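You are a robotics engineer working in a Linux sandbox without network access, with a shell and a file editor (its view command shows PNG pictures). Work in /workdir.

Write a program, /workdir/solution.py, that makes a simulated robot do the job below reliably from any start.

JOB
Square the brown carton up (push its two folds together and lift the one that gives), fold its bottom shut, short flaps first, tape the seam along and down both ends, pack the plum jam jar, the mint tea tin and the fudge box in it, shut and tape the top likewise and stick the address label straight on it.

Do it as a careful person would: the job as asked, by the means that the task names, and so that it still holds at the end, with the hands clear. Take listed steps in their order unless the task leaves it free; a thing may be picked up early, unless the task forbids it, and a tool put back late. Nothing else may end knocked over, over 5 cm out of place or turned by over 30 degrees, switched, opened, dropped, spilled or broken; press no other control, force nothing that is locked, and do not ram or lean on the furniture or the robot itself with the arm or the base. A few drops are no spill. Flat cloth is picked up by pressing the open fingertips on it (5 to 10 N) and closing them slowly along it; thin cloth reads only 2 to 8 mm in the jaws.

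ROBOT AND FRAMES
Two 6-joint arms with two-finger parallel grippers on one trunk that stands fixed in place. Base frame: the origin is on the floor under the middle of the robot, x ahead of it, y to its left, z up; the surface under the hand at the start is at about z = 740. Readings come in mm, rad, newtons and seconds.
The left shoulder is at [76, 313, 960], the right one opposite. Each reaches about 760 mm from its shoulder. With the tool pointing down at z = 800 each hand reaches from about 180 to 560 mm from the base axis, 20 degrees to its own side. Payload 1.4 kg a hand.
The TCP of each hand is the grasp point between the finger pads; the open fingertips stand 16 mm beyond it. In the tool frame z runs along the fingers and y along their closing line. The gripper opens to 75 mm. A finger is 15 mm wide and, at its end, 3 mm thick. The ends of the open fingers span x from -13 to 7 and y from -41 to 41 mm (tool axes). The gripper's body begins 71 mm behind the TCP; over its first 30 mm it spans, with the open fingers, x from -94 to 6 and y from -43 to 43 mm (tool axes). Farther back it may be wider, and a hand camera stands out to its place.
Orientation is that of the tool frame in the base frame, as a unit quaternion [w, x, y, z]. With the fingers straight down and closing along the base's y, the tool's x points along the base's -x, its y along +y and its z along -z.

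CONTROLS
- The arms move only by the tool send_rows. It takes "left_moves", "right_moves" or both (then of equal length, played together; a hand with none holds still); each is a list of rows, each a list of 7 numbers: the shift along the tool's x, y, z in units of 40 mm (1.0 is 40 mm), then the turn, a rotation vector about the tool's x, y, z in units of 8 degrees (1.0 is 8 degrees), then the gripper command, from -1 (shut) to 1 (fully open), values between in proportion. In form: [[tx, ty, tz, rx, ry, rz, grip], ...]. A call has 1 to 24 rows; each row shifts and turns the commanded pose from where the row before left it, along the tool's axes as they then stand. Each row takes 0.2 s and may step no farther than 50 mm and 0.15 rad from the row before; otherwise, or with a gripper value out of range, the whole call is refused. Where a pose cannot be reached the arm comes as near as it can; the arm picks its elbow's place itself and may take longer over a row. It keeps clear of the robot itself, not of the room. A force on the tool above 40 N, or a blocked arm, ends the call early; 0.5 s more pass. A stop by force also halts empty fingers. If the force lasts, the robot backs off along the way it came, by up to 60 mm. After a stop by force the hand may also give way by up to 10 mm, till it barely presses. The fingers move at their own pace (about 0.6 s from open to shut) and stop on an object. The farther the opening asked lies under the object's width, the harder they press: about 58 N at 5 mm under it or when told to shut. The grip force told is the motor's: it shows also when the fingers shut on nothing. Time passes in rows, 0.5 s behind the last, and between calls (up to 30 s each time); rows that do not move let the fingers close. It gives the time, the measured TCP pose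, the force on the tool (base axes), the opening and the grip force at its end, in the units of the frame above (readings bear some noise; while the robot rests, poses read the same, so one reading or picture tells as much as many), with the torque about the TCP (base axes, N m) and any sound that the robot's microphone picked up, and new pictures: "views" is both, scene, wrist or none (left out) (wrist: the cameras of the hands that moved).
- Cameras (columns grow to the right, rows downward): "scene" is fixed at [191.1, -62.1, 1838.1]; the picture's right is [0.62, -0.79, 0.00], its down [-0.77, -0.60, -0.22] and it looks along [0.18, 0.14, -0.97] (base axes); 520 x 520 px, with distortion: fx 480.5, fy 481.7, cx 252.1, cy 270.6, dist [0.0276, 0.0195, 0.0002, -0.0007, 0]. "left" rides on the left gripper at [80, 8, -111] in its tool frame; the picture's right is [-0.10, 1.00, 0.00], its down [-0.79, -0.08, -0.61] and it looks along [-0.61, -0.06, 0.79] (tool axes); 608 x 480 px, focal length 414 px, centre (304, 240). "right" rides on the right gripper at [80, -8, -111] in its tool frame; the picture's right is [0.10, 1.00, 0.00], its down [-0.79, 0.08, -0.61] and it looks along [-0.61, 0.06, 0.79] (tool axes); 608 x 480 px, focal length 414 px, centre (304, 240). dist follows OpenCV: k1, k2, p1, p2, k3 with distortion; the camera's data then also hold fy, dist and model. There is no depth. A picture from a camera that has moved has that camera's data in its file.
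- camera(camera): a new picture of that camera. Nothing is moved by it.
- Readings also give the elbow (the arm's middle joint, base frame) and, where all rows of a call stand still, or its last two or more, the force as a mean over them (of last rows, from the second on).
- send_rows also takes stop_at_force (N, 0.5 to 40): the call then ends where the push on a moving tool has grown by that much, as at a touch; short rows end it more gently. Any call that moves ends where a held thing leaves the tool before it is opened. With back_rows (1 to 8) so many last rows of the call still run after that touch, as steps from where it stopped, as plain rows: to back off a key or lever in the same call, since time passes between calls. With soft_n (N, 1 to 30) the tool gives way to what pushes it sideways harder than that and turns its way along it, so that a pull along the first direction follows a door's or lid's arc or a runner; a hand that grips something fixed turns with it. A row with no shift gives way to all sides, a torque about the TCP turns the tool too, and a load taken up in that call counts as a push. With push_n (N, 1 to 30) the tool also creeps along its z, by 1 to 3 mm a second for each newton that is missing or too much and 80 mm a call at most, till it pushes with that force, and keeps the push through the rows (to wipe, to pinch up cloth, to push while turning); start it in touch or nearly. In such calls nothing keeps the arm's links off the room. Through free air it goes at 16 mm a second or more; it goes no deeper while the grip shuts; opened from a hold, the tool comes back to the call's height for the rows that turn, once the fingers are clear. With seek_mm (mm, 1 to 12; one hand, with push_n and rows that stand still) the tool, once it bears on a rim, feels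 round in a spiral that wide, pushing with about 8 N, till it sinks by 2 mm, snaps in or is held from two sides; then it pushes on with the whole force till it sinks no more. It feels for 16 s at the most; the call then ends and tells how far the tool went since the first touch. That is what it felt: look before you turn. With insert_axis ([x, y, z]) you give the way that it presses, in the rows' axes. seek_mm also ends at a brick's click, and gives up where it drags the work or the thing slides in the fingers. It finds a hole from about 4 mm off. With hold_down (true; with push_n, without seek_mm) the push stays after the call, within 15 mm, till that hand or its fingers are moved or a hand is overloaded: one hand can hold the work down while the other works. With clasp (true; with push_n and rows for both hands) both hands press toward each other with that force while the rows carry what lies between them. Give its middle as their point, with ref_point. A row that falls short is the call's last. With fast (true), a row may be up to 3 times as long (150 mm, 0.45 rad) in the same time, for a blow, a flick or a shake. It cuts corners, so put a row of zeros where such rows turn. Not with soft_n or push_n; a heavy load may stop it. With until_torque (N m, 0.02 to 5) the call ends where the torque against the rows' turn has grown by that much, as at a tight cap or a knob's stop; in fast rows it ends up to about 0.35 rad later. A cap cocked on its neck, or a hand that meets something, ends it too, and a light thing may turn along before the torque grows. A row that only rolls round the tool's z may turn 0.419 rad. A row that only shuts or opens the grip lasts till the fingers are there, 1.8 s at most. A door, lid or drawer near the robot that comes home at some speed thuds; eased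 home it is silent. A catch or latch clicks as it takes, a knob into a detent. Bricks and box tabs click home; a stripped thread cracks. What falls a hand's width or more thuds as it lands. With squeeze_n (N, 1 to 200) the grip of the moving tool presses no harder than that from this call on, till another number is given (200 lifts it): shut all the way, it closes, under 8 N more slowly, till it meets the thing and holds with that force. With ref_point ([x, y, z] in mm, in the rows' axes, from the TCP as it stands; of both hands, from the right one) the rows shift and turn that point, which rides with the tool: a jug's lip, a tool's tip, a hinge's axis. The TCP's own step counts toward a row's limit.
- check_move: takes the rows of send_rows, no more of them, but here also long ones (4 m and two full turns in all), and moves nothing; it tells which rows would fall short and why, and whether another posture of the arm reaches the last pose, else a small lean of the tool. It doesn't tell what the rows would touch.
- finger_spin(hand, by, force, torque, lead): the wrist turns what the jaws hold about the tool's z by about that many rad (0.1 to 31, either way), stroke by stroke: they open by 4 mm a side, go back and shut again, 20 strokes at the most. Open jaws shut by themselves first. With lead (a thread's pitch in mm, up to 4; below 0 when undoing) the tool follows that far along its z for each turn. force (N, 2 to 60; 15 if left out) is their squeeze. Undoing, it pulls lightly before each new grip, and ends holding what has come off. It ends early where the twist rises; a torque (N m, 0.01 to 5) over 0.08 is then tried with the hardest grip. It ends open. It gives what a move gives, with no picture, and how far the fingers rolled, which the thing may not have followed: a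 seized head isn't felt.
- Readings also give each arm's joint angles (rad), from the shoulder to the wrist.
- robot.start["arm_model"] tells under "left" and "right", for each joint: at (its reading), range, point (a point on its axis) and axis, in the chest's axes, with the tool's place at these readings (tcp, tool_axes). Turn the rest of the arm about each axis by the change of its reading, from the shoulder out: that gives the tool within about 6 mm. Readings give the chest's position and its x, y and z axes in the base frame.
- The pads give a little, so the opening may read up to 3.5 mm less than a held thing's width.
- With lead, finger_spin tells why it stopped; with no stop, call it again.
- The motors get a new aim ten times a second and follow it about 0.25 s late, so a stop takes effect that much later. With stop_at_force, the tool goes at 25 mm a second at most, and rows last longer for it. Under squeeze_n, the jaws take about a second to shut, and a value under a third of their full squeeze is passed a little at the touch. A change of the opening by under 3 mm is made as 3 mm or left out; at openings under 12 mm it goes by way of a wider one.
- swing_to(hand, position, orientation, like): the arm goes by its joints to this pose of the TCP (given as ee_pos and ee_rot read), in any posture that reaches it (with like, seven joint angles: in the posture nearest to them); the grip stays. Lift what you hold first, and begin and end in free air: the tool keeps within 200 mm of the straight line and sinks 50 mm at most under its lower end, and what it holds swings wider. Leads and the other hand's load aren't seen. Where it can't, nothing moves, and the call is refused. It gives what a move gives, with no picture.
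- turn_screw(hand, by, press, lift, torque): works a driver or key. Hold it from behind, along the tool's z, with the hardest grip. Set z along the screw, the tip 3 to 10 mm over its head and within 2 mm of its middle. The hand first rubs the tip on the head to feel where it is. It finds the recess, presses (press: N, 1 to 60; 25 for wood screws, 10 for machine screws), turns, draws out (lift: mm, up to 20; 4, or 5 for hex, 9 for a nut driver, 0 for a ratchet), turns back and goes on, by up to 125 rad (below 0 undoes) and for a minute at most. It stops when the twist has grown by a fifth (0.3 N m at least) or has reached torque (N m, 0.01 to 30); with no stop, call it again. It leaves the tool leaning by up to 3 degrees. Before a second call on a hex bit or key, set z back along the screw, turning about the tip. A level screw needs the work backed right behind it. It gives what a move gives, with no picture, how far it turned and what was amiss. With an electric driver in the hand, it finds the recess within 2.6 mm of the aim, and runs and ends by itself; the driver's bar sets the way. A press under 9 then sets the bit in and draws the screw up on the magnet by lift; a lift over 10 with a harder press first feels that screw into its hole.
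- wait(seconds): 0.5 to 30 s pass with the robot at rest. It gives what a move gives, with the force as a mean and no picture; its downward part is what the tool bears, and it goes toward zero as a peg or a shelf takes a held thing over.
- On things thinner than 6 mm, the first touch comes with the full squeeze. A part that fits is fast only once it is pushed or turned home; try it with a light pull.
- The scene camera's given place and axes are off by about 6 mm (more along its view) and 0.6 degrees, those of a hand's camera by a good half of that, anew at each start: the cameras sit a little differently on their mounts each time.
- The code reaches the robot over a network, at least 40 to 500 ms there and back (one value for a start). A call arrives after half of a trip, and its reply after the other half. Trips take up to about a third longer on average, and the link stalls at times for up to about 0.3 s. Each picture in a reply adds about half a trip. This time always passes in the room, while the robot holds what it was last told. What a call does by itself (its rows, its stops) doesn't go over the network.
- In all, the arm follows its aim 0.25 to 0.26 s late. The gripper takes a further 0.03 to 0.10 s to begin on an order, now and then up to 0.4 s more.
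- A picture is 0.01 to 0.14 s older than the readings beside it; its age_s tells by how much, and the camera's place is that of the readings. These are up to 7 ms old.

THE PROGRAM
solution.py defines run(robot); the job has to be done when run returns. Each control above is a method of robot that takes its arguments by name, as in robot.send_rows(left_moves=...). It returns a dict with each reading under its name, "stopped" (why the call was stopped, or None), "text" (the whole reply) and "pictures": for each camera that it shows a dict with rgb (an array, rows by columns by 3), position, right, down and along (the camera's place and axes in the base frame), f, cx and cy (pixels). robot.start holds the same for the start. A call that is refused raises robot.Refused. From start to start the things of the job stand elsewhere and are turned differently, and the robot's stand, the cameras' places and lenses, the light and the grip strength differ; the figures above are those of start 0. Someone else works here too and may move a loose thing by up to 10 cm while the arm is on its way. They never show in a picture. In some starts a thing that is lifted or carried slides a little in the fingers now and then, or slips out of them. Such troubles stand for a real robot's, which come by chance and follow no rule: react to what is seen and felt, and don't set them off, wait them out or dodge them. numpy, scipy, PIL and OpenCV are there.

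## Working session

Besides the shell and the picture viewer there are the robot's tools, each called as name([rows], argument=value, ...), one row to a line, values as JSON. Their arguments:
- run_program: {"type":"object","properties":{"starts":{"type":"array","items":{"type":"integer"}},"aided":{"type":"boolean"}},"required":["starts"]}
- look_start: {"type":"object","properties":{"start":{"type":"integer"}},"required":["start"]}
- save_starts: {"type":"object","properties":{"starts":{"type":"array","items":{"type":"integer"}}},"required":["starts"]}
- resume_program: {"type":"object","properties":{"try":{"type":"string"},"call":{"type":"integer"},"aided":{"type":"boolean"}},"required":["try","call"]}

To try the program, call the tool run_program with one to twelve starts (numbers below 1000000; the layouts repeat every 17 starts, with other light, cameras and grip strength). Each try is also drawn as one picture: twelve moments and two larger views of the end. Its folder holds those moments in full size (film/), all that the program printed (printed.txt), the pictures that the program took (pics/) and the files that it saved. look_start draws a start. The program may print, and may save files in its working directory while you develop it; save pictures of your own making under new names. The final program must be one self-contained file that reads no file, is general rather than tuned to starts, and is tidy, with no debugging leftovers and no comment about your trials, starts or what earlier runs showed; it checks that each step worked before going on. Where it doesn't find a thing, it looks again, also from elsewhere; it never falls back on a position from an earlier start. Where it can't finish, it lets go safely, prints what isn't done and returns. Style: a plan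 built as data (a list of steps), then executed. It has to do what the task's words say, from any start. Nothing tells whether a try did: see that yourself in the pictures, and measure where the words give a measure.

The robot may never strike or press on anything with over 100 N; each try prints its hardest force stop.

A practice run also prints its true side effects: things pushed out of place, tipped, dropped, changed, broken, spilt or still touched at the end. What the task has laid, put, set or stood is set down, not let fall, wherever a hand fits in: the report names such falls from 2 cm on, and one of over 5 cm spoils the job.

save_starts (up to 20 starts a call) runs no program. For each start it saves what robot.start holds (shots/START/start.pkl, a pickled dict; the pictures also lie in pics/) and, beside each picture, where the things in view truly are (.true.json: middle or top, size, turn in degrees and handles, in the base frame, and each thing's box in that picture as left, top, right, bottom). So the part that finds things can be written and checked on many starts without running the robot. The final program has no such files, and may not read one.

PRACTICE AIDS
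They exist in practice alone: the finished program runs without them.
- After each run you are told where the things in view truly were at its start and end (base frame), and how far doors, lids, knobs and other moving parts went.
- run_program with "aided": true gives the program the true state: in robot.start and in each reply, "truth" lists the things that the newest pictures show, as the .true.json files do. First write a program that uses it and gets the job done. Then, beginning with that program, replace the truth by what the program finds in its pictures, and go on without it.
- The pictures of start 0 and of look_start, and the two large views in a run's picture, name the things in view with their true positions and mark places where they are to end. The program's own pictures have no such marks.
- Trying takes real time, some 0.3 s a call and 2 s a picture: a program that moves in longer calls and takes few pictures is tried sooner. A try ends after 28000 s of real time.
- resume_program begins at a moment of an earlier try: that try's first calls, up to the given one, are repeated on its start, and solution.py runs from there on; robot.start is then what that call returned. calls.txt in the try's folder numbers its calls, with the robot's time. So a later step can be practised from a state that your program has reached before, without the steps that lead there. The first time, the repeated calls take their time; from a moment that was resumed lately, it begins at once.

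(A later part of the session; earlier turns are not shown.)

```bash
cd /workdir && ls exp old | tr '\n' ' ' | cut -c1-1500; echo; grep -l "wait" exp/*.py | head -20; for d in runs/0[0-3]*; do if grep -q "sh[0-9]" $d/out.txt 2>/dev/null; then echo $d $(grep -o "sh[0-9]*" $d/out.txt | tr -d 'sh' | tr '\n' ' ' | cut -c1-100); fi; done | head -30
```

```text
exp: aid.py all.py base.py c1.py chest.py dev.py e1.py e2.py e3.py e4.py e5.py e6.py e7.py e8.py e9.py f1.py g1.py g2.py k1.py k2.py k3.py k4.py l1.py l2.py l3.py l4.py p1.py p2.py p3.py probe.py q1.py q2.py q3.py q4.py q5.py q6.py q7.py r.py s1.py t1.py t2.py t3.py t4.py tapeaid.py u1.py u2.py u3.py v1.py  old: common.py exp flaps_pinch.py flaps_span.py src src_0930 src_1130 src_1300 src_1340 tape1.py turn_070.py v2 v3 

exp/dev.py
exp/e4.py
exp/e6.py
exp/e9.py
exp/g2.py
exp/q6.py
exp/q7.py
```

```bash
cd /workdir && grep -A3 "bend:1269" runs/100_start199/trace.txt | cut -c1-140 | tail -7; grep -h "bend:1271" runs/100_start{190,191,193,197,199,203}/trace.txt runs/099_start180/trace.txt | cut -c1-140
```

```text
111 bend:1273 t279 r [ 438.9 -131.2 884.6] F[-0.3 -0.8 1.2] w0
--
131 bend:1269 t324 l [402.3 142.7 743.4] F[ 3. -3.3 -15.1] w0 r [468.1 8.5 880. ] F[0.3 0.9 0.3] w0
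132 bend:1269 t329 l [401.7 143.1 742.8] F[ 1.8 -2.5 -14.2] w0 r [480.7 78.9 839.6] F[ 2. 3.9 -8.6] w0
133 bend:1271 t344 l [401.7 143.1 742.8] F[ 1.8 -2.5 -14.2] w0 r [480.7 78.9 839.3] F[ 2. 3.9 -8.6] w0
134 bend:1273 t350 r [464.2 -8.6 877.3] F[-0.1 -0.7 1.6] w0
135 bend:1273 t353 r [451.6 -57.3 918.6] F[-0.3 -0.8 1.8] w0
96 bend:1271 t208 l [503. 138.6 741.4] F[-0.9 -2.4 -8.8] w0 r [425.1 -37.3 880.1] F[ 1.4 3.2 -3. ] w0
120 bend:1271 t283 l [371. 95.6 746.2] F[ 1.3 -1.9 -14.6] w0 r [446.2 24.9 844.3] F[ 2.1 4.1 -8.5] w0
110 bend:1271 t275 l [434.7 233.8 743.1] F[-0. -2.7 -9.7] w0 r [410.5 23.8 864.5] F[ 0.6 5.1 -1.4] w0
135 bend:1271 t354 l [332.1 176.7 752.5] F[ 2.8 -0.9 -16.5] w0 r [412.3 114.7 817.1] F[ 0.3 0. -0.3] w0
186 bend:1271 t475 l [438. 247.6 741.9] F[ 1.2 -3.5 -12.1] w0 r [426.8 33.7 871.9] F[-0.4 6.2 -2.7] w0
210 bend:1271 t550 l [330.7 164.2 747. ] F[ 1. -1.6 -13.6] w0 r [425.3 118. 839.6] F[ 0.7 4. -7.6] w0
132 bend:1271 t319 l [565.6 168.1 737.5] F[-2.1 -1.8 -8.7] w0 r [443.7 14.7 873.6] F[ 1.9 2.3 -1.1] w0
156 bend:1271 t395 l [410.3 146.2 738.6] F[ -0.2 -2.7 -12.9] w0 r [482.1 63.4 841.5] F[ 2.3 3.4 -8.7] w0
110 bend:1271 t278 l [513.5 167.4 741.2] F[-0.6 -2.5 -9.1] w0 r [440.7 -20.9 870.1] F[ 1.1 4.2 -0.7] w0
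136 bend:1271 t364 l [380.7 107.6 742.8] F[ 0.1 -2.9 -14.2] w0 r [462.5 48.8 841.8] F[ 1.6 3.5 -8.2] w0
109 bend:1271 t271 l [523. 200.8 742. ] F[-0.5 -2. -8.6] w0 r [470.1 16.2 872.8] F[ 1. 2.9 -2. ] w0
133 bend:1271 t344 l [401.7 143.1 742.8] F[ 1.8 -2.5 -14.2] w0 r [480.7 78.9 839.3] F[ 2. 3.9 -8.6] w0
110 bend:1271 t274 l [515. 147.7 740.6] F[-0.7 -2.3 -9.3] w0 r [475.1 -53.5 871.5] F[ 0.5 5.3 -1.9] w0
134 bend:1271 t350 l [394.4 84.2 740.6] F[ 1.1 -1.9 -12.8] w0 r [483. 19.6 842.8] F[ 1.5 5. -9.5] w0
109 bend:1271 t300 l [525.3 163.3 740.8] F[-0.6 -2.3 -8.8] w0 r [448.5 -14.3 877.9] F[ 1. 3.7 -2. ] w0
133 bend:1271 t382 l [394. 103.4 740.6] F[ 1.2 -3.8 -15.2] w0 r [470.2 45.1 842.1] F[ 2. 4.2 -8.7] w0
```

```bash
cd /workdir && wc -l src/*.py && cat src/ORDER && ls tools exp | head -120
```

```text
   352 src/arm.py
   203 src/body.py
   120 src/calib.py
    59 src/cam.py
    47 src/carton.py
   146 src/find.py
    94 src/fit.py
   212 src/flaps.py
   127 src/gun.py
   297 src/job.py
   227 src/kin.py
    71 src/label.py
   177 src/pack.py
    92 src/see.py
   178 src/square.py
    44 src/survey.py
   123 src/tape.py
   129 src/turn.py
   205 src/watch.py
  2903 total
src/kin.py src/cam.py src/body.py src/arm.py src/calib.py src/fit.py src/carton.py src/survey.py src/square.py
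src/gun.py
src/turn.py
src/flaps.py
src/tape.py
src/pack.py
src/label.py
src/find.py
src/see.py src/watch.py src/job.py
exp:
aid.py
all.py
base.py
c1.py
chest.py
dev.py
e1.py
e2.py
e3.py
e4.py
e5.py
e6.py
e7.py
e8.py
e9.py
f1.py
g1.py
g2.py
k1.py
k2.py
k3.py
k4.py
l1.py
l2.py
l3.py
l4.py
p1.py
p2.py
p3.py
probe.py
q1.py
q2.py
q3.py
q4.py
q5.py
q6.py
q7.py
r.py
s1.py
t1.py
t2.py
t3.py
t4.py
tapeaid.py
u1.py
u2.py
u3.py
v1.py

tools:
b
ba.py
build.sh
calcheck.py
common.py
corner.py
crop.py
dry
endpic.py
ev_carton.py
ev_find.py
ev_gun.py
last
mont.py
o
ortho.py
par
rel.py
roller.py
s
short.py
show_carton.py
sim.py
sub.py
t
tapes.py
tips.py
truth.pkl
undef.py
```

```bash
cd /workdir && cat src/arm.py
```

```text
# ---------------------------------------------------------------- moving the arms

FRICTION_LAG = np.radians([0.25, 0.55, 0.54, 0.45, 0.42, 0.32])
ROWS_PER_CALL = 24
CAMERA_PLACE = vec(80, 0, -111)
SIGHT_ANGLE = 21.0
PARKED = vec(-0.52, -0.6, 2.0, 1.15, 0.87, -1.5)


class Arm:
    """One arm. Its aim and pose are true ones; its command is in terms of the motors' readings."""

    def __init__(self, hand, reply):
        self.hand = hand
        self.offset = np.zeros(6)
        self.mount = np.eye(4)
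        self.trim = np.zeros(6)
        self.opening = OPEN
        self.unload()
        self.read(reply)
        self.halt()

    def unload(self):
        self.holds, self.load, self.weight = None, NOTHING, (0.0, np.zeros(3))

    def read(self, reply):
        self.reading = np.array(reply[self.hand + "_joint angles"])[[0, 1, 3, 4, 5, 6]]
        self.width = reply[self.hand + "_grip_width"]

    def halt(self):
        """After a stop the command is about where the arm stands."""
        self.command, self.aim, self.unsure = fk(self.hand, self.reading), self.pose, True
        self.heading = np.zeros(6)

    def recalibrate(self, offset, mount, shift):
        aim, command = ik(self.hand, self.aim) - self.offset, ik(self.hand, self.command)
        self.offset, self.mount, BASE_SHIFT[self.hand] = offset, mount, shift
        self.aim, self.command = fk(self.hand, aim + offset), fk(self.hand, command)

    @property
    def q(self):
        return self.reading + self.offset

    @property
    def pose(self):
        return fk(self.hand, self.q)

    @property
    def tip(self):
        return apply(self.pose, TIP)

    def balls(self):
        return body(self.hand, self.q, self.width, self.load)

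    def effort(self, point=TIP):
        """The force that the arm exerts at a point of the tool, from how far it trails its aim."""
        arms = np.array([torques(self.hand, self.q, f, apply(self.pose, point)) for f in np.eye(3)]).T
        weight = 1 / (STIFFNESS * FRICTION_LAG)
        lag = ik(self.hand, self.aim) - self.q
        return np.linalg.lstsq(arms * weight[:, None], lag * STIFFNESS * weight, rcond=None)[0]

    def weigh(self):
        weight, middle = self.weight
        self.weight = weight + np.clip(self.effort(middle)[2], -weight / 2, weight / 2), middle

    def learn(self, share):
        """In free air, take a share of what the joints fall short into the coming commands."""
        short = ik(self.hand, self.aim) - self.q
        if np.abs(short).max() < 0.06:
            self.trim = np.clip(self.trim + share * short, -0.06, 0.06)

    def rows(self, aims, openings):
        """The rows that lead through the aims, leaning against the joints' friction."""
        rows = []
        for T, self.opening in zip(aims, openings):
            q = ik(self.hand, T)
            self.heading = np.clip(self.heading + (q - ik(self.hand, self.aim)) / 0.0015, -1, 1)
            sag = torques(self.hand, q, self.weight[0] * Z, apply(T, self.weight[1])) / STIFFNESS
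            order = q - self.offset + self.heading * FRICTION_LAG + self.trim + sag
            command = fk(self.hand, np.clip(order, LOW + 0.01, HIGH - 0.01))
            command = blend(self.command, command, 1 / max(*(gap(self.command, command) / vec(49, 8.5)), 1))
            D = inv(self.command) @ command
            rows.append([*(D[:3, 3] / 40).tolist(), *(rotvec(D[:3, :3]) / 8).tolist(), 2 * self.opening / OPEN - 1])
            self.command, self.aim = command, T
        return rows


class Body:
    """Both arms, the cameras, and what is known to stand in the way."""

    def __init__(self, robot):
        self.robot = robot
        self.arms = {h: Arm(h, robot.start) for h in HANDS}
        self.things = {"table": [TABLETOP]}
        self.rng = np.random.default_rng(0)
        self.worth, self.moves, self.sounds = 0.0, 0, []
        self.tints, self.scene_error = {}, np.eye(4)

    def call(self, name, **args):
        reply = getattr(self.robot, name)(**args)
        self.moves += name != "camera"
        self.sounds += re.findall(r"\w+", reply.get("heard") or "")
        if "left_joint angles" in reply:
            for arm in self.arms.values():
                arm.read(reply)
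        return reply

    def shapes(self, but=()):
        return TRUNK + [s for name, parts in self.things.items() if name not in but for s in parts]

    def move(self, step=25.0, turn=6.0, hold=0, opening=None, ramp=False, squeeze=None, **paths):
        """Lead one hand or both straight through their poses; with ramp the opening changes in step with them."""
        paths = {h: np.reshape(p, (-1, 4, 4)) for h, p in paths.items()}
        aims = {h: [self.arms[h].aim] for h in paths}
        for k in range(len(next(iter(paths.values())))):
            n = int(max(np.max(gap(aims[h][-1], paths[h][k]) / vec(step, turn)) for h in paths) - 1e-3) + 1
            for h in paths:
                aims[h] += [blend(aims[h][-1], paths[h][k], i / n) for i in range(1, n + 1)]
        openings = {}
        for h in paths:
            shares = np.minimum(np.arange(1, len(aims[h]) + hold) / (len(aims[h]) - 1 if ramp else 1), 1)
            openings[h] = self.arms[h].opening + shares * (0 if opening is None else opening - self.arms[h].opening)
            aims[h] = aims[h][1:] + aims[h][-1:] * hold
            if margin(ik(h, np.array(aims[h]))).min() < -0.1:
                raise Failed(f"the {h} arm cannot reach")
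        extra = {"squeeze_n": squeeze} if squeeze else {}
        done = 0
        while done < len(aims[h]):
            rows = {h + "_moves": self.arms[h].rows(aims[h][done:done + ROWS_PER_CALL], openings[h][done:].tolist()) for h in paths}
            reply, played = self.call("send_rows", **rows, **extra), ROWS_PER_CALL
            if reply["stopped"] or ("out of reach" if opening is None else "would meet") in reply["text"]:
                for h in paths:
                    self.arms[h].halt()
                slipped = re.search(r"row (\d+).*left the tool", reply["stopped"] or "")
                if not slipped:
                    raise Failed(reply["stopped"] or "the arm fell short of its way")
                for arm in (self.arms[h] for h in paths if self.arms[h].holds):
                    what = arm.holds
                    self.lose(arm)
                    raise Failed(f"the {what} slipped out of the fingers")
                played = int(slipped[1])
            done += played

    def grasp(self, hand, narrowest, widest, what, away, squeeze=200):
        """Shut the hand on a thing of a known width; having missed it, open and go away."""
        arm, opening = self.arms[hand], self.arms[hand].opening
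        if not (can(self.grip, hand, 0, squeeze) and narrowest < arm.width < widest):
            self.release(hand, opening, away)
            raise Failed(f"the fingers missed the {what}")
        arm.holds = what
        self.things.pop(what, None)

    def holder(self, what):
        return next((hand for hand in HANDS if self.arms[hand].holds == what), None)

    def grip(self, hand, opening, squeeze=200):
        arm, before = self.arms[hand], np.inf
        self.move(opening=opening, squeeze=squeeze, hold=1, **{hand: arm.aim})
        while squeeze < 200 and arm.width < before - 1:
            before = arm.width
            self.call("wait", seconds=0.5)
        return arm.width

    def release(self, hand, opening, *away):
        """Open the hand and withdraw it. Opening under load shifts the command, so it is set anew afterwards."""
        arm = self.arms[hand]
        arm.unload()
        self.move(hold=1, **{hand: arm.aim})
        self.grip(hand, opening)
        self.move(step=20, **{hand: away})
        self.swing(hand, ik(hand, arm.aim))

    def ease(self, **goals):
        """In free air, go in stages, each of which makes up for what the one before fell short."""
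        starts = {h: self.arms[h].aim for h in goals}
        for share in (0.45, 0.75, 1):
            self.move(step=10, hold=1, **{h: blend(starts[h], T, share) for h, T in goals.items()})
            for h in goals:
                self.arms[h].learn(0.7)

    def swing(self, hand, q):
        """Go by the joints, which also makes the command exactly known."""
        arm = self.arms[hand]
        order = np.clip(q - arm.offset, LOW + 0.05, HIGH - 0.05)
        T = fk(hand, order)
        self.call("swing_to", hand=hand, position=(T[:3, 3] - BASE_SHIFT[hand]).tolist(),
                  like=np.insert(order, 2, 0).tolist(),
                  orientation=np.roll(Rotation.from_matrix(T[:3, :3]).as_quat(), 1).tolist())
        arm.command, arm.aim, arm.unsure = T, fk(hand, order + arm.offset), False

    def room(self, hand, q, opening, but=(), touching=(), holding=(), load=None, other=None, near=(), avoid=()):
        """The clearance of postures from the things, the other arm and the shapes to avoid.

        The fingers may be holding some things, and their tips touching some things and the shapes in near.
        """
        balls = body(hand, q, opening, self.arms[hand].load if load is None else load)
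        shapes = [*self.shapes((*but, *touching, *holding)), *avoid]
        arms = [] if "arm" in but else [Balls(bulky(self.arms[OTHER[hand]].balls() if other is None else other))]
        lean = balls[..., N_TIP:, :].copy()
        lean[..., :N_FINGER - N_TIP, 3] -= 9
        return np.min([clearance(balls, shapes), clearance(bulky(balls), arms), self.own_room(hand, q, opening),
                       clearance(lean, [*near, *(s for n in touching for s in self.things[n])]),
                       clearance(balls[..., N_FINGER:, :], [s for n in holding for s in self.things[n]])], 0)

    def own_room(self, hand, q, opening):
        """The robot keeps off its chest by its own readings, and with a margin."""
        return clearance(body(hand, q - self.arms[hand].offset, opening), [CHEST], 60) - 10

    def travel(self, hand, T, opening=None, but=()):
        """Go to a pose by a free way, slowly where it is narrow; the fingers move once they are clear."""
        def room(q):
            return np.min([self.room(hand, q, w, but) for w in {arm.width, arm.width if opening is None else opening}], 0)

        arm = self.arms[hand]
        path = find_path(ik(hand, arm.aim), ik(hand, T), lambda q: room(q) - 18, self.rng)
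        q = np.vstack([between(a, b, 0.015)[1:] for a, b in zip(path, path[1:])])
        poses, rooms, kept = fk(hand, q), room(q), [0]
        for k in range(1, len(q) - 1):
            if np.max(gap(poses[kept[-1]], poses[k + 1]) / vec(6, 1)) > np.clip(rooms[k] / 5, 2.5, 6.5):
                kept.append(k)
        cramped = 0 if opening in (None, arm.opening) else np.argmax(rooms[kept] > 15)
        if cramped:
            self.move(step=42, turn=7, **{hand: poses[kept[1:cramped + 1]]})
        self.move(step=42, turn=7, hold=1, opening=opening, **{hand: [*poses[kept[cramped + 1:]], T]})
        if not arm.unsure:
            arm.learn(0.6)
        elif self.room(hand, arm.q, arm.width) > 15:
            self.swing(hand, ik(hand, T))

    def look(self, camera):
        """A picture of a hand's camera or of the scene's, placed where the camera truly is."""
        view = View(self.call("camera", camera=camera)["pictures"][camera])
        view.tint = self.tints.get(camera)
        if camera in HANDS:
            arm = self.arms[camera]
            view.hand, view.reading = camera, arm.reading
            view.held = inv(shifted(fk(camera, arm.reading), -BASE_SHIFT[camera])) @ view.T
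            view.T = arm.pose @ view.held @ arm.mount
            view.mask_jaws(arm.width)
        else:
            view.T = self.scene_error @ view.T
            view.mask_points(apply(CHEST.T, LATTICE * CHEST.half))
        for hand in set(HANDS) - {camera}:
            view.mask_balls(body(hand, self.arms[hand].q, self.arms[hand].width))
        return view

    def choose(self, hand, paths, opening, cost=0.0, want=15.0, also=(), avoid=(), others=(), push=None, **how):
        """Of the paths (options by poses) the one that the arm does with most to spare, and its worth.

        The worth is 0 less the cost where there is plenty of reach and room, and under -5 where either is lacking.
        For each pose, also may list shapes that only the fingertips are to touch, avoid those that nothing is to,
        and others where the other arm is then.
        The aims that make the hand push with a force have to keep off the robot itself, too.
        """
        q = ik(hand, paths)
        reach = margin(q - self.arms[hand].offset).min(-1)
        hope = np.minimum(reach, 0.3) / 0.3 - 1 - cost - 10 * (reach < 0.09)
        order, best = np.argsort(-hope), (None, -5.01)
        for part in np.array_split(order, len(order) // 250 + 1):
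            worth = hope[part]
            for k in np.argsort(np.arange(q.shape[1])[::-1] % 3, kind="stable"):
                part, worth = part[worth > best[1]], worth[worth > best[1]]
                if len(part):
                    then = {name: values[k] for name, values in dict(near=also, avoid=avoid, other=others).items() if values}
                    room = self.room(hand, q[part, k], opening, **how, **then)
                    worth = np.minimum(worth, hope[part] + 2 * np.minimum(room, want) / want - 2 - 5 * (room < 0))
            if len(part) and push is not None:
                aims = ik(hand, loaded(hand, paths[part], push))
                worth -= 6 * ((self.own_room(hand, aims, opening) < 0) | (margin(aims) < 0)).any(1)
            if len(part):
                best = max(best, (part[worth.argmax()], worth.max()), key=lambda option: option[1])
        return best

    def best(self, hand, paths, *args, **how):
        k, worth = self.choose(hand, paths, *args, **how) if len(paths) else (None, -9)
        if worth < -5:
            raise Failed(f"no room or reach for the {hand} hand")
        self.worth += worth
        return paths[k]

    def best_of(self, plan, options, enough=None):
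        """Of the plans that can be made for the options (or of the first so many), the one with most to spare."""
        before, rated = self.worth, []
        for option in options:
            self.worth = before
            with contextlib.suppress(Failed):
                made = plan(*option)
                rated.append((self.worth, made))
            if len(rated) == enough:
                break
        if not rated:
            raise Failed("no room or reach for the hands")
        self.worth, made = max(rated, key=lambda option: option[0])
        return made

    def best_place(self, places, plan, enough=12):
        return self.best_of(lambda *place: (plan(vec(*place)), vec(*place)), places, enough)[1]

    def feel_down(self, **poses):
        """Set the fingertips down from above their poses; gives the poses at the height where they landed."""
        self.ease(**{h: shifted(T, 8 * Z) for h, T in poses.items()})
        self.move(step=4, hold=1, **{h: [T, loaded(h, shifted(T, -2 * Z), -2.5 * Z, TOE)] for h, T in poses.items()})
        return {h: shifted(T, Z * (apply(self.arms[h].pose, TOE) - apply(T, TOE))) for h, T in poses.items()}

    def look_at(self, hand, target, distance, yaw=None, dip=55.0, roll=0.0, but=()):
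        """A picture of the target from about that far, looking along yaw and down by dip."""
        opening = self.arms[hand].opening if self.arms[hand].holds else OPEN
        if yaw is None:
            yaw = bearing(target - arm_base(hand))
        far, turn, tilt, twist = grid((0.85, 1, 1.2), range(-60, 61, 15), range(-24, 25, 12), range(-60, 61, 30))
        R = down(yaw + turn, 90 - dip - tilt, roll + twist) @ ry(SIGHT_ANGLE)
        sight = down(yaw + turn, 90 - dip - tilt)[:, :, 2]
        eye = target - sight * (distance * far)[:, None]
        poses = pose(eye - R @ CAMERA_PLACE, R)
        line = np.linspace(eye, target, 8, axis=1)[:, :-1]
        hidden = clearance(np.insert(line, 3, 50, -1), [Balls(self.arms[OTHER[hand]].balls())]) < 0
        cost = np.abs(turn) / 90 + np.abs(tilt) / 50 + np.abs(twist) / 100 + 2 * np.abs(far - 1) + 2 * hidden
        T, = self.best(hand, poses[:, None], opening, cost, want=35, but=but)
        self.travel(hand, T, opening, but)
        return self.look(hand)

    def park(self, hand):
        """Take a hand out of the way, to where its camera still sees the work."""
        if np.abs(self.arms[hand].q - PARKED).max() > 0.06 or self.arms[hand].opening:
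            self.travel(hand, fk(hand, PARKED), 0)

    def reach(self, poses, opening):
        """Bring both hands to their poses, first the one whose way is free."""
        openings = opening if isinstance(opening, dict) else dict.fromkeys(poses, opening)
        try:
            for hand, T in poses.items():
                self.travel(hand, T, openings[hand])
        except Blocked:
            self.park(list(poses)[-1])
            for hand, T in poses.items():
                self.travel(hand, T, openings[hand])

    def need_room(self, boxes, spare, weight=1.0):
        points = np.vstack([apply(b.T, LATTICE * b.half) for b in boxes])
        room = clearance(np.c_[points, np.zeros(len(points))], self.shapes(("table", "carton")))
        if room < spare:
            raise Failed("no room for the carton")
        self.worth += weight * (min(room, 40) / 40 - 1)

    def on_table(self, points):
        """How far inside the table's edge the points lie."""
        return np.array([cv2.pointPolygonTest(self.table, (p[0], p[1]), True) for p in points])

    def need_table(self, *points):
        if self.on_table(points).min() < 12:
            raise Failed("too near the table's edge")
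```

```bash
cd /workdir && cat src/square.py src/job.py
```

```text
# ---------------------------------------------------------------- squaring the carton

TABLE_FRICTION = 0.55
FLAP_END = HALF_DEPTH[0] + FLAP
LOOSE, LOOSENED, PAST_SQUARE, FULLY_BENT = 8.0, 44.0, 104.0, 135.0
BUT_CARTON = dict(but=("arm", "carton"), touching=("table",))


def lying(place, shear):
    return Carton(lying_pose(place, shear), shear)


def along_short_wall(shear, radius=SHORT, out=BOARD):
    """A point on the short wall that rises, in the frame of the wall that lies on the table."""
    return vec(0, -LONG / 2 - radius * cos(shear) - out * sin(shear), TABLE + BOARD + radius * sin(shear) - out * cos(shear))


def to_far_fold(shear):
    return unit(vec(0, LONG + SHORT * cos(shear), -SHORT * sin(shear)))


def drag(way):
    return 5 * (1.1 * TABLE_FRICTION * unit(way[2] - way[1] + 1e-6) - Z)


def plan_slide(job, carton, goal):
    start, end, paths = flat(*carton.base()), flat(*goal), {}
    for share in (0.25, 0.5, 0.75):
        job.need_room(lying(carton.base() * (1 - share) + goal * share, 2).shapes(), 0, 0.3)
    job.worth -= norm((goal - carton.base()) / (400, 400, 80))
    top = TABLE + 2 * BOARD + SHORT * sin(carton.shear) * vec(0.2, 1)
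    for hand, y, z in zip(HANDS, (80, -150), top):
        spots = np.array([[apply(F, (x, y, z + up)) for F, up in ((start, 50), (start, 0), (end, 0), (end, 50))]
                          for x in (0, 45, 95)])
        options = touch_at(spots[:, None], Z, ATTITUDES[:, None]).reshape(-1, 4, 4, 4)
        other = body("left", ik("left", paths["left"]), 0).reshape(-1, 4) if paths else None
        paths[hand] = job.best(hand, options, 0, np.add.outer((0, 0.2, 0.5), LEAN / 60).ravel(), other=other, push=drag(spots[0]),
                               but=("carton",) if paths else ("arm", "carton"), touching=("table",))
    return paths


def slide(job, goal):
    """Press on the flat carton with both hands and draw it to the goal."""
    paths = plan_slide(job, job.carton, goal)
    job.reach({h: P[0] for h, P in paths.items()}, 0)
    job.move(step=8, hold=1, **{h: [P[1], loaded(h, P[1], -5 * Z), *loaded(h, P[1:3], drag(P[:, :3, 3]))] for h, P in paths.items()})
    job.move(step=12, **{h: [loaded(h, P[2], -3 * Z), P[2], P[3]] for h, P in paths.items()})
    job.expect(lying(goal, 2))


def feel_beside(job, outward, **poses):
    """Set the fingertips on the table beside the carton; one that lands on the carton is set down farther out."""
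    job.reach({h: shifted(T, 40 * Z) for h, T in poses.items()}, 0)
    landed = job.feel_down(**poses)
    high = {h: apply(T, TOE)[2] > TABLE + 8.5 for h, T in landed.items()}
    if any(high.values()):
        job.move(step=8, **{h: shifted(T, 20 * Z) for h, T in landed.items()})
        landed = job.feel_down(**{h: shifted(T, 8 * high[h] * outward[h]) for h, T in poses.items()})
    return landed.values()


def plan_loosening(job, carton):
    F = flat(*carton.base())
    slant, lean, side = grid((17, 22, 27, 32), range(0, 61, 10), (1, -1))
    pin = apply(F, (-FLAP_END - 9, -15, TABLE + 3))
    options = shifted(toes(pin, F[:3, 0], slant, lean, side)[:, None], np.outer((0, -12), F[:3, 0]))
    left, _ = job.best("left", options, 0, abs(slant - 27) / 20 + abs(lean - 15) / 100, want=12, push=-11 * Z, **BUT_CARTON)
    along, slant, lean, side = grid((-34, -20), (21, 28, 35, 42), range(0, 61, 10), (1, -1))
    folds = apply(F, vec(0, -LONG / 2 - SHORT - 10, TABLE + 3) + np.outer(along, X))
    right, = job.best("right", toes(folds, F[:3, 1], slant, lean, side)[:, None], 0,
                      abs(slant - 42) / 30 + abs(lean - 10) / 60 + abs(along + 20) / 100, want=12, **BUT_CARTON)
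    job.need_table(pin, folds[0])
    return dict(left=left, right=right)


def loosen(job):
    """Dead flat, the folds only lock when pushed: hold the lower flap by its bare rim and raise the free fold."""
    ahead, across = flat(*job.carton.base())[:3, :2].T
    left, right = feel_beside(job, dict(left=-ahead, right=-across), **plan_loosening(job, job.carton))
    job.move(step=6, left=[shifted(left, 6 * Z), shifted(left, 6 * Z - 12 * ahead)], right=[shifted(right, 2 * Z)] * 2)
    job.ease(left=shifted(left, 6 * Z + 3 * ahead))
    job.move(step=3, hold=1, left=shifted(left, 6 * Z + 15 * ahead))
    pin = pose(job.arms["left"].pose[:3, 3] - 3 * Z + 3 * ahead, left[:3, :3])
    job.move(step=4, hold=1, left=[pin, loaded("left", pin, ahead - 11 * Z, TOE)])
    pinned = 0.3 < (apply(job.arms["left"].pose, TOE) - apply(left, TOE))[2] < 6.5
    right = shifted(right, 1.5 * Z + 9 * across)
    turn = flat(0, 0, bearing(ahead))[:3, :3]

    def lifted(shear):
        push = min(2 + shear / 6, 6) * turn @ to_far_fold(shear)
        way = turn @ (along_short_wall(shear) - along_short_wall(2))
        return loaded("right", shifted(right, way), push + Z, TOE), loaded("left", pin, ahead - 11 * Z - push * vec(0.5, 0.5, 0), TOE)

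    if pinned:
        job.move(step=3, right=right)
        arc = [lifted(s) for s in np.linspace(2, LOOSENED, 8)]
        job.move(step=6, hold=3, right=[a[0] for a in arc], left=[a[1] for a in arc])
        job.move(step=10, right=[a[0] for a in arc[:1:-1]], left=[a[1] for a in arc[:1:-1]])
    job.move(step=10, left=[pin, shifted(pin, 6 * Z - 15 * ahead), shifted(pin, 50 * Z - 25 * ahead)],
             right=[shifted(right, 20 * Z - 5 * across), shifted(right, 25 * Z - 10 * across), shifted(right, 60 * Z - 10 * across)])
    if not pinned:
        raise Failed("the fingertip missed the lower flap's rim")
    job.expect(lying(job.carton.base(), 14))


def plan_bending(job, carton, shear):
    """The right hand's way with the free fold as the carton is bent to that shear, and the shears on it."""
    F = flat(*carton.base())
    shears = np.linspace(carton.shear, shear, int(shear - carton.shear) // 7 + 2)
    for s in shears[::-5]:
        job.need_room(lying(carton.base(), s).shapes(), -5, 5 / len(shears))
    spots = [along_short_wall(s) + vec(-15, -3, -12) if s < 90 else along_short_wall(s, SHORT - 12, BOARD + 3) - 15 * X
             for s in shears]
    spots = apply(F, [spots[0] - 10 * Y] + spots)
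    spots[:, 2] = np.maximum(spots[:, 2], TABLE + 6)
    slant, lean, side = grid((2, 8, 14, 20), range(0, 61, 10), (1, -1))
    options = np.stack([toes(p, F[:3, 1], slant, lean, side) for p in spots], 1)
    return job.best("right", options, 0, abs(slant - 14) / 20 + abs(lean - 10) / 100, want=12, **BUT_CARTON), shears


def bend(job, left, press, right, shears, seconds):
    """While the left hand holds at the end of its way, the right one pushes the free fold along its arc, and lets it back."""
    turn = rz(job.carton.base()[2])
    job.reach(dict(right=shifted(right[0], 45 * Z)), 0)
    job.ease(right=right[0])
    dips = np.interp(shears, (0, 90, FULLY_BENT), (-4, 27, 65))
    sizes = np.interp(shears, (shears[0], shears[0] + 25, 100, 125, FULLY_BENT), (2, 6.5, 5.5, 6, 10))
    pushes = [size * turn @ vec(0, cos(dip), -sin(dip)) for size, dip in zip(sizes, dips)]
    job.move(step=7, hold=1, right=[loaded("right", shifted(T, 4 * turn @ Y), f, TOE) for T, f in zip(right[1:], pushes)],
             left=[loaded("left", left[-1], -press * Z - f * vec(0.6, 0.6, 0), TOE) for f in pushes])
    job.call("wait", seconds=seconds)
    back = right[1:][shears > shears[-1] - 62][::-1]
    job.move(step=8, right=[*back, shifted(back[-1], 45 * Z - 15 * turn @ Y)])
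    job.move(step=10, left=left[::-1])


def plan_pushing(job, carton):
    F = flat(*carton.base())
    stop = apply(F, (-15, LONG / 2 + 8, TABLE + 3))
    job.need_table(stop)
    slant, lean, side = grid((22, 30, 38, 46), range(0, 61, 10), (1, -1))
    left, = job.best("left", toes(stop, -F[:3, 1], slant, lean, side)[:, None], 0, abs(slant - 42) / 25 + lean / 100,
                     want=12, push=-9 * Z - 4 * F[:3, 1], **BUT_CARTON)
    return left, *plan_bending(job, carton, PAST_SQUARE)


def push_folds(job):
    """One hand stops a fold; the other pushes the opposite fold towards it and lifts it till the carton is square."""
    left, *way = plan_pushing(job, job.carton)
    left, = feel_beside(job, dict(left=rz(job.carton.base()[2]) @ Y), left=left)
    job.move(step=8, left=loaded("left", left, -9 * Z, TOE))
    bend(job, [left @ pose(-70 * Z), shifted(left @ pose(-15 * Z), 5 * Z), left], 9, *way, 3)
    job.expect(lying(job.carton.base(), 52))


def plan_setting(job, carton):
    place = carton.base()
    run_up, depth, across, k = grid((44, 16), (14, 26, 40), (-15, 15, 42), np.flatnonzero(LEAN >= 20))
    R = ATTITUDES[k.astype(int)]
    spots = apply(flat(*place), np.c_[depth - FLAP_END, across, 0 * k + TABLE + BOARD])
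    touch = touch_at(spots, Z, R)
    options = shifted(touch[:, None] @ pose(np.outer(run_up, (1, 0.5, 0, 0))[..., None] * -Z), np.outer((12, 12, 12, 0), Z))
    now, square, bent = (lying(place, s).shapes(but=(0, 4)) for s in (carton.shear, 92, FULLY_BENT))
    cost = (44 - run_up) / 20 + (40 - depth) / 40 + abs(across - 10) / 100 + LEAN[k.astype(int)] / 80
    left = job.best("left", options, 0, cost, want=18, avoid=[now + square] * 3 + [now + bent],
                    push=np.outer((0, 0, 0, 1), rz(place[2]) @ (0, -4, -13)), **BUT_CARTON)
    return left, *plan_bending(job, carton, FULLY_BENT)


def set_square(job):
    """The creases spring back, so hold the carton down from inside and bend it well past square."""
    left, *way = plan_setting(job, job.carton)
    job.reach(dict(left=left[0]), 0)
    job.ease(left=left[1])
    job.move(step=8, left=[*left[2:], loaded("left", left[-1], -13 * Z)])
    bend(job, left, 13, *way, 15)
    job.expect(lying(job.carton.base(), 90))

# ---------------------------------------------------------------- the job

class Job(Body):
    """The robot, and what it has seen of the things and done with them."""

    def __init__(self, robot):
        super().__init__(robot)
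        self.places, self.kinds, self.dropped, self.taping_places = {}, dict(KINDS), set(), {}
        self.goods = {goods.name: goods for goods in goods_to_pack()}
        self.points = self.carton = self.seen = self.seen_at = self.gun_home = self.label = self.trouble = self.left = None
        self.gun_in_hand, self.strip_laid = GUN_AS_TAKEN, False

    def level(self, name, place):
        """The height that a thing stands at: the tray's floor or the table."""
        if name in self.goods and "tray" in self.places:
            return TABLE + 4 * np.all(abs(apply(inv(self.frame("tray")), vec(*place[:2], 0))[:2]) < (95, 80))
        return TABLE

    def frame(self, name):
        return flat(*self.places[name], self.level(name, self.places[name])) @ self.kinds[name].rest

    def put(self, name, place):
        self.places[name] = place
        F = self.frame(name)
        if name == "table":
            self.table = np.float32(apply(F, TABLE_OUTLINE)[:, :2])
        else:
            self.things[name] = [Balls(placed(lying_gun(place), GUN_BALLS))] if name == "gun" else KINDS[name].shapes(F)
        if name == "feeder":
            self.things["label"] = [Box(F @ pose(LABEL_OUTLINE.mean(0)), (*LABEL, 8))]

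    def lose(self, arm):
        """What has slipped from a hand is taken to lie under it till it is seen."""
        if arm.holds in self.goods or arm.holds == "gun":
            self.dropped.add(arm.holds)
            self.put(arm.holds, vec(*arm.tip[:2], self.places[arm.holds][2]))
        arm.unload()

    def expect(self, carton):
        self.carton, self.things["carton"] = carton, carton.shapes()

    def back_off(self, hand):
        """Withdraw a hand from whatever it has come near to."""
        arm = self.arms[hand]
        if not arm.holds and self.room(hand, arm.q, arm.width) < 15:
            ways = unit(np.array([Z, -arm.pose[:3, 2], Z - arm.pose[:3, 2]]))
            q = ik(hand, shifted(arm.pose, ways[:, None] * vec(15, 30, 45)[:, None]))
            room = self.room(hand, q, arm.width).sum(1) - 999 * (margin(q).min(1) < 0)
            self.move(step=10, **{hand: shifted(arm.pose, 45 * ways[room.argmax()])})


def places_near(wish, *ranges):
    return nearest(grid(*ranges).T, wish, (1, 1, 2.5))


def plan_squaring(job, place, drifts=((10, 5, 0), (4, 10, -2))):
    """All that is done to the lying carton; it creeps a little meanwhile."""
    if job.carton.shear < LOOSE:
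        plan_loosening(job, lying(place, 2))
    plan_pushing(job, lying(place + (6, 0, 0), 12))
    for drift in drifts:
        plan_setting(job, lying(place + drift, 50))
    plan_standing_up(job, lying(place + (4, 8, -5), 92), (place[0], 50, -10))


def lies_well(job):
    return can(plan_squaring, job, job.carton.base(), [(6, 6, 0)])


def spare(job, plan, *args):
    """How much reach and room a plan has to spare; 0 is plenty."""
    job.worth = 0
    return job.worth if can(plan, job, *args) else -np.inf


def lying_places(job):
    places = places_near((485, 45, -12), range(380, 516, 15), range(-40, 185, 11), range(-36, 21, 8))
    return (place for place in places if can(job.need_room, lying(place, 2).shapes() + lying(place, FULLY_BENT).shapes(), 4))


def draw_carton_near(job):
    def plan(place):
        plan_slide(job, job.carton, place)
        plan_squaring(job, place)

    here = spare(job, plan_squaring, job.carton.base())
    if here < -7:
        place = job.best_place(lying_places(job), plan, 16)
        if spare(job, plan_squaring, place) > here + 1.5:
            slide(job, place)


def make_loose(job):
    if job.carton.shear < LOOSE:
        loosen(job)


def make_square(job):
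    """A half open carton that has crept out of its place is first drawn back by its flap."""
    def plan(place):
        plan_setting(job, lying(place, shear))
        plan_standing_up(job, lying(place, 92), (place[0], 50, -10))
        return plan_swinging_up(job, job.carton, lying_pose(place, shear))

    shear = job.carton.shear
    if not can(plan_setting, job, job.carton):
        place = job.best_place(lying_places(job), plan, 6)
        carry_by_flap(job, *plan(place), lying(place, shear))
        see_carton(job)
    set_square(job)


def shut(place, below):
    return Carton(upright(place, below), 90, [48, 90, 48, 90] + [90 * below] * 4)


def taping_places(job, below):
    """Where the carton is best taped, standing on its open flaps or on its bottom; a good place has good ones round it."""
    if below not in job.taping_places:
        axes = range(395, 546, 15), range(-30, 96, 25), range(-32, 1, 6)
        places = grid(*axes).T
        worths = np.maximum([spare(job, plan_gun_run, shut(place, below)) for place in places], -5)
        around = uniform_filter(worths.reshape([len(axis) for axis in axes]), 3, mode="nearest").ravel() - worths
        hopes = worths + around / 2 - norm((places - (470, 20, -15)) / (400, 150, 25))
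        first = np.argsort(-hopes)[:16]
        worths = around[first] / 2 + [spare(job, plan_taping, shut(place, below)) for place in places[first]]
        job.taping_places[below] = places[first[np.argsort(-worths)]][:np.isfinite(worths).sum()]
    return job.taping_places[below]


def stand_carton_up(job):
    places = [*taping_places(job, False)[:6], *places_near((430, 40, -10), range(390, 481, 30), range(10, 101, 30), (-20, 0, 20))]
    place = job.best_place(places, lambda place: plan_standing_up(job, job.carton, place), 3)
    carry_by_flap(job, *plan_standing_up(job, job.carton, place), Carton(upright(place), job.carton.shear))


def bring_to_gun(job):
    places, here = taping_places(job, job.carton.taped), spare(job, plan_taping, job.carton)
    if here < -2 and len(places) and spare(job, plan_taping, shut(places[0], job.carton.taped)) > here + 1:
        shift_carton(job, places, CARTON_WEIGHT + sum(goods.weight for goods in job.goods.values() if goods.packed))


def packing_places(job):
    def plan(job, place):
        carton = Carton(upright(place, True), 90, [0] * 4 + [90] * 4)
        job.need_room(carton.shapes(), 15)
        for goods in job.goods.values():
            job.best_of(lambda hand, grasp: plan_put_in(job, hand, goods, carton, grasp), itertools.product(HANDS, goods.grasps), 1)

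    places = [*taping_places(job, True)[:6], *places_near((450, 30, -15), range(410, 491, 20), (10, 30, 50), (-20, -10))]
    return list(itertools.islice((place for place in places if can(plan, job, place)), 8))


def make_way(job):
    if job.carton.flaps[[0, 2]].max() > 4.5:
        spread_long_flaps(job)


def fold_short_flap(job, k):
    if not can(fold_flap, job, k):
        see_carton(job)
        spread_long_flaps(job)
        see_carton(job)
        fold_flap(job, k)


def fold_second_long_flap(job):
    k, held = sorted((0, 2), key=lambda k: job.carton.flaps[k])
    if can(plan_long_flap, job, job.carton, held, [k]):
        fold_long_flap(job, held, [k])
    else:
        fold_flap(job, k)


def tape(job):
    """After a pass that fails the gun is laid down, to be grasped anew."""
    try:
        if not job.holder("gun"):
            take_gun(job)
        tape_seam(job)
    except Failed:
        if job.holder("gun"):
            attempt(job, "lay the tape gun down", put_gun_down)
        raise


def stick_label(job):
    if not job.holder("label"):
        peel_label(job)
    lay_label(job)
    press_label(job)


def clear_hands(job):
    for hand in HANDS * 3:
        if not can(job.park, hand):
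            can(job.back_off, hand)


Step = collections.namedtuple("Step", "what do look done", defaults=(None, None))
TRIES = 7


def closing(end):
    """The steps that shut and tape the end of the carton that is up."""
    return [
        Step(f"fold the {end}'s near short flap", lambda job: fold_short_flap(job, 3), see_carton, lambda job: job.carton.flaps[3] > 35),
        Step(f"crease the {end}'s near short flap", lambda job: crease_flap(job, 3), see_carton, lambda job: job.carton.flaps[3] > 72),
        Step(f"fold the {end}'s far short flap", lambda job: fold_short_flap(job, 1), see_carton, lambda job: job.carton.flaps[1] > 35),
        Step(f"fold the {end}'s first long flap", lambda job: fold_long_flap(job, 1, (0, 2)), see_carton,
             lambda job: job.carton.flaps[[0, 2]].max() > 35 and job.carton.flaps[1] > 72),
        Step(f"fold the {end}'s second long flap", fold_second_long_flap, see_carton, lambda job: job.carton.flaps[[0, 2]].min() > 35),
        Step(f"bring the {end} within the tape gun's reach", bring_to_gun, see_carton, lambda job: can(plan_taping, job, job.carton)),
        Step(f"tape the {end}", tape, see_tape, lambda job: job.strip_laid),
        Step("lay the tape gun down", put_gun_down, None, lambda job: not job.holder("gun")),
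    ]


PLAN = [
    Step("look round", survey),
    Step("find the things", find_things),
    Step("draw the flat carton within reach", draw_carton_near, see_carton, lies_well),
    Step("lift the fold that gives", make_loose, see_carton, lambda job: job.carton.shear > 35 or job.carton.shear >= LOOSE and lies_well(job)),
    Step("push the folds together", push_folds, see_carton, lambda job: job.carton.shear > 35),
    Step("set the carton square", make_square, see_carton, lambda job: job.carton.shear > 76),
    Step("stand the carton bottom up", stand_carton_up, see_carton, lambda job: job.carton.T[2, 2] > 0.9),
    *closing("bottom"),
    Step("turn the carton on its end", lambda job: turn_on_end(job, packing_places(job)), see_carton, lambda job: job.carton.T[2, 2] < 0.5),
    Step("turn the carton open end up", lambda job: turn_open_end_up(job, packing_places(job)), see_carton, lambda job: job.carton.taped),
    Step("spread flaps that lean in", make_way, see_carton, lambda job: True),
    *[Step(f"pack the {name}", lambda job, name=name: pack(job, name), see_carton, lambda job, name=name: job.goods[name].packed)
      for name in (FUDGE, JAR, TIN)],
    *closing("top"),
    Step("put the tape gun back", put_gun_back, lambda job: find(job, "gun"), gun_is_home),
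    Step("stick the label on", stick_label),
    Step("take the hands away", clear_hands, see_carton),
]


def attempt(job, what, action):
    """Gives what went wrong, if anything did."""
    try:
        action(job)
    except (Failed, job.robot.Refused) as error:
        print(f"trouble as I {what}: {error}")
        for hand in HANDS:
            with contextlib.suppress(Failed, job.robot.Refused):
                job.back_off(hand)
        return str(error)
    return None


def works(job, step):
    """Try a step and look at the outcome; one with no check has worked when nothing went wrong in it."""
    job.trouble = attempt(job, step.what, step.do)
    if step.look and all(attempt(job, "look at the work", step.look) for _ in range(2)):
        raise Failed("I cannot see how the work stands")
    return step.done(job) if step.done else not job.trouble


def carry_out(job, steps):
    """Do each step till it is seen to have worked; where a failure has undone the steps before, go back to them."""
    n, failures = 0, collections.Counter()
    while n < len(steps):
        job.left = steps[n:]
        if works(job, steps[n]):
            n += 1
            continue
        failures[n] += 1
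        if failures[n] == TRIES:
            raise Failed(job.trouble or "it did not work")
        while n and steps[n - 1].done and not steps[n - 1].done(job):
            n -= 1


def leave_off(job):
    """Set down what the hands hold and take them away."""
    for hand in HANDS:
        held = job.arms[hand].holds
        if held in job.goods:
            attempt(job, "set the goods back", lambda job: set_back(job, hand, job.goods[held]))
        elif held:
            attempt(job, f"put the {held} down", put_gun_down if held == "gun" else lay_label)
    if job.gun_home is not None and not job.holder("gun") and not gun_is_home(job):
        attempt(job, "put the tape gun back", put_gun_back)
    attempt(job, "take the hands away", clear_hands)


def run(robot):
    job = Job(robot)
    try:
        carry_out(job, PLAN)
        print("The carton is packed, taped and labelled.")
    except Failed as error:
        leave_off(job)
        print(f"I could not {job.left[0].what}: {error}. Not done: {'; '.join(step.what for step in job.left)}.")
```

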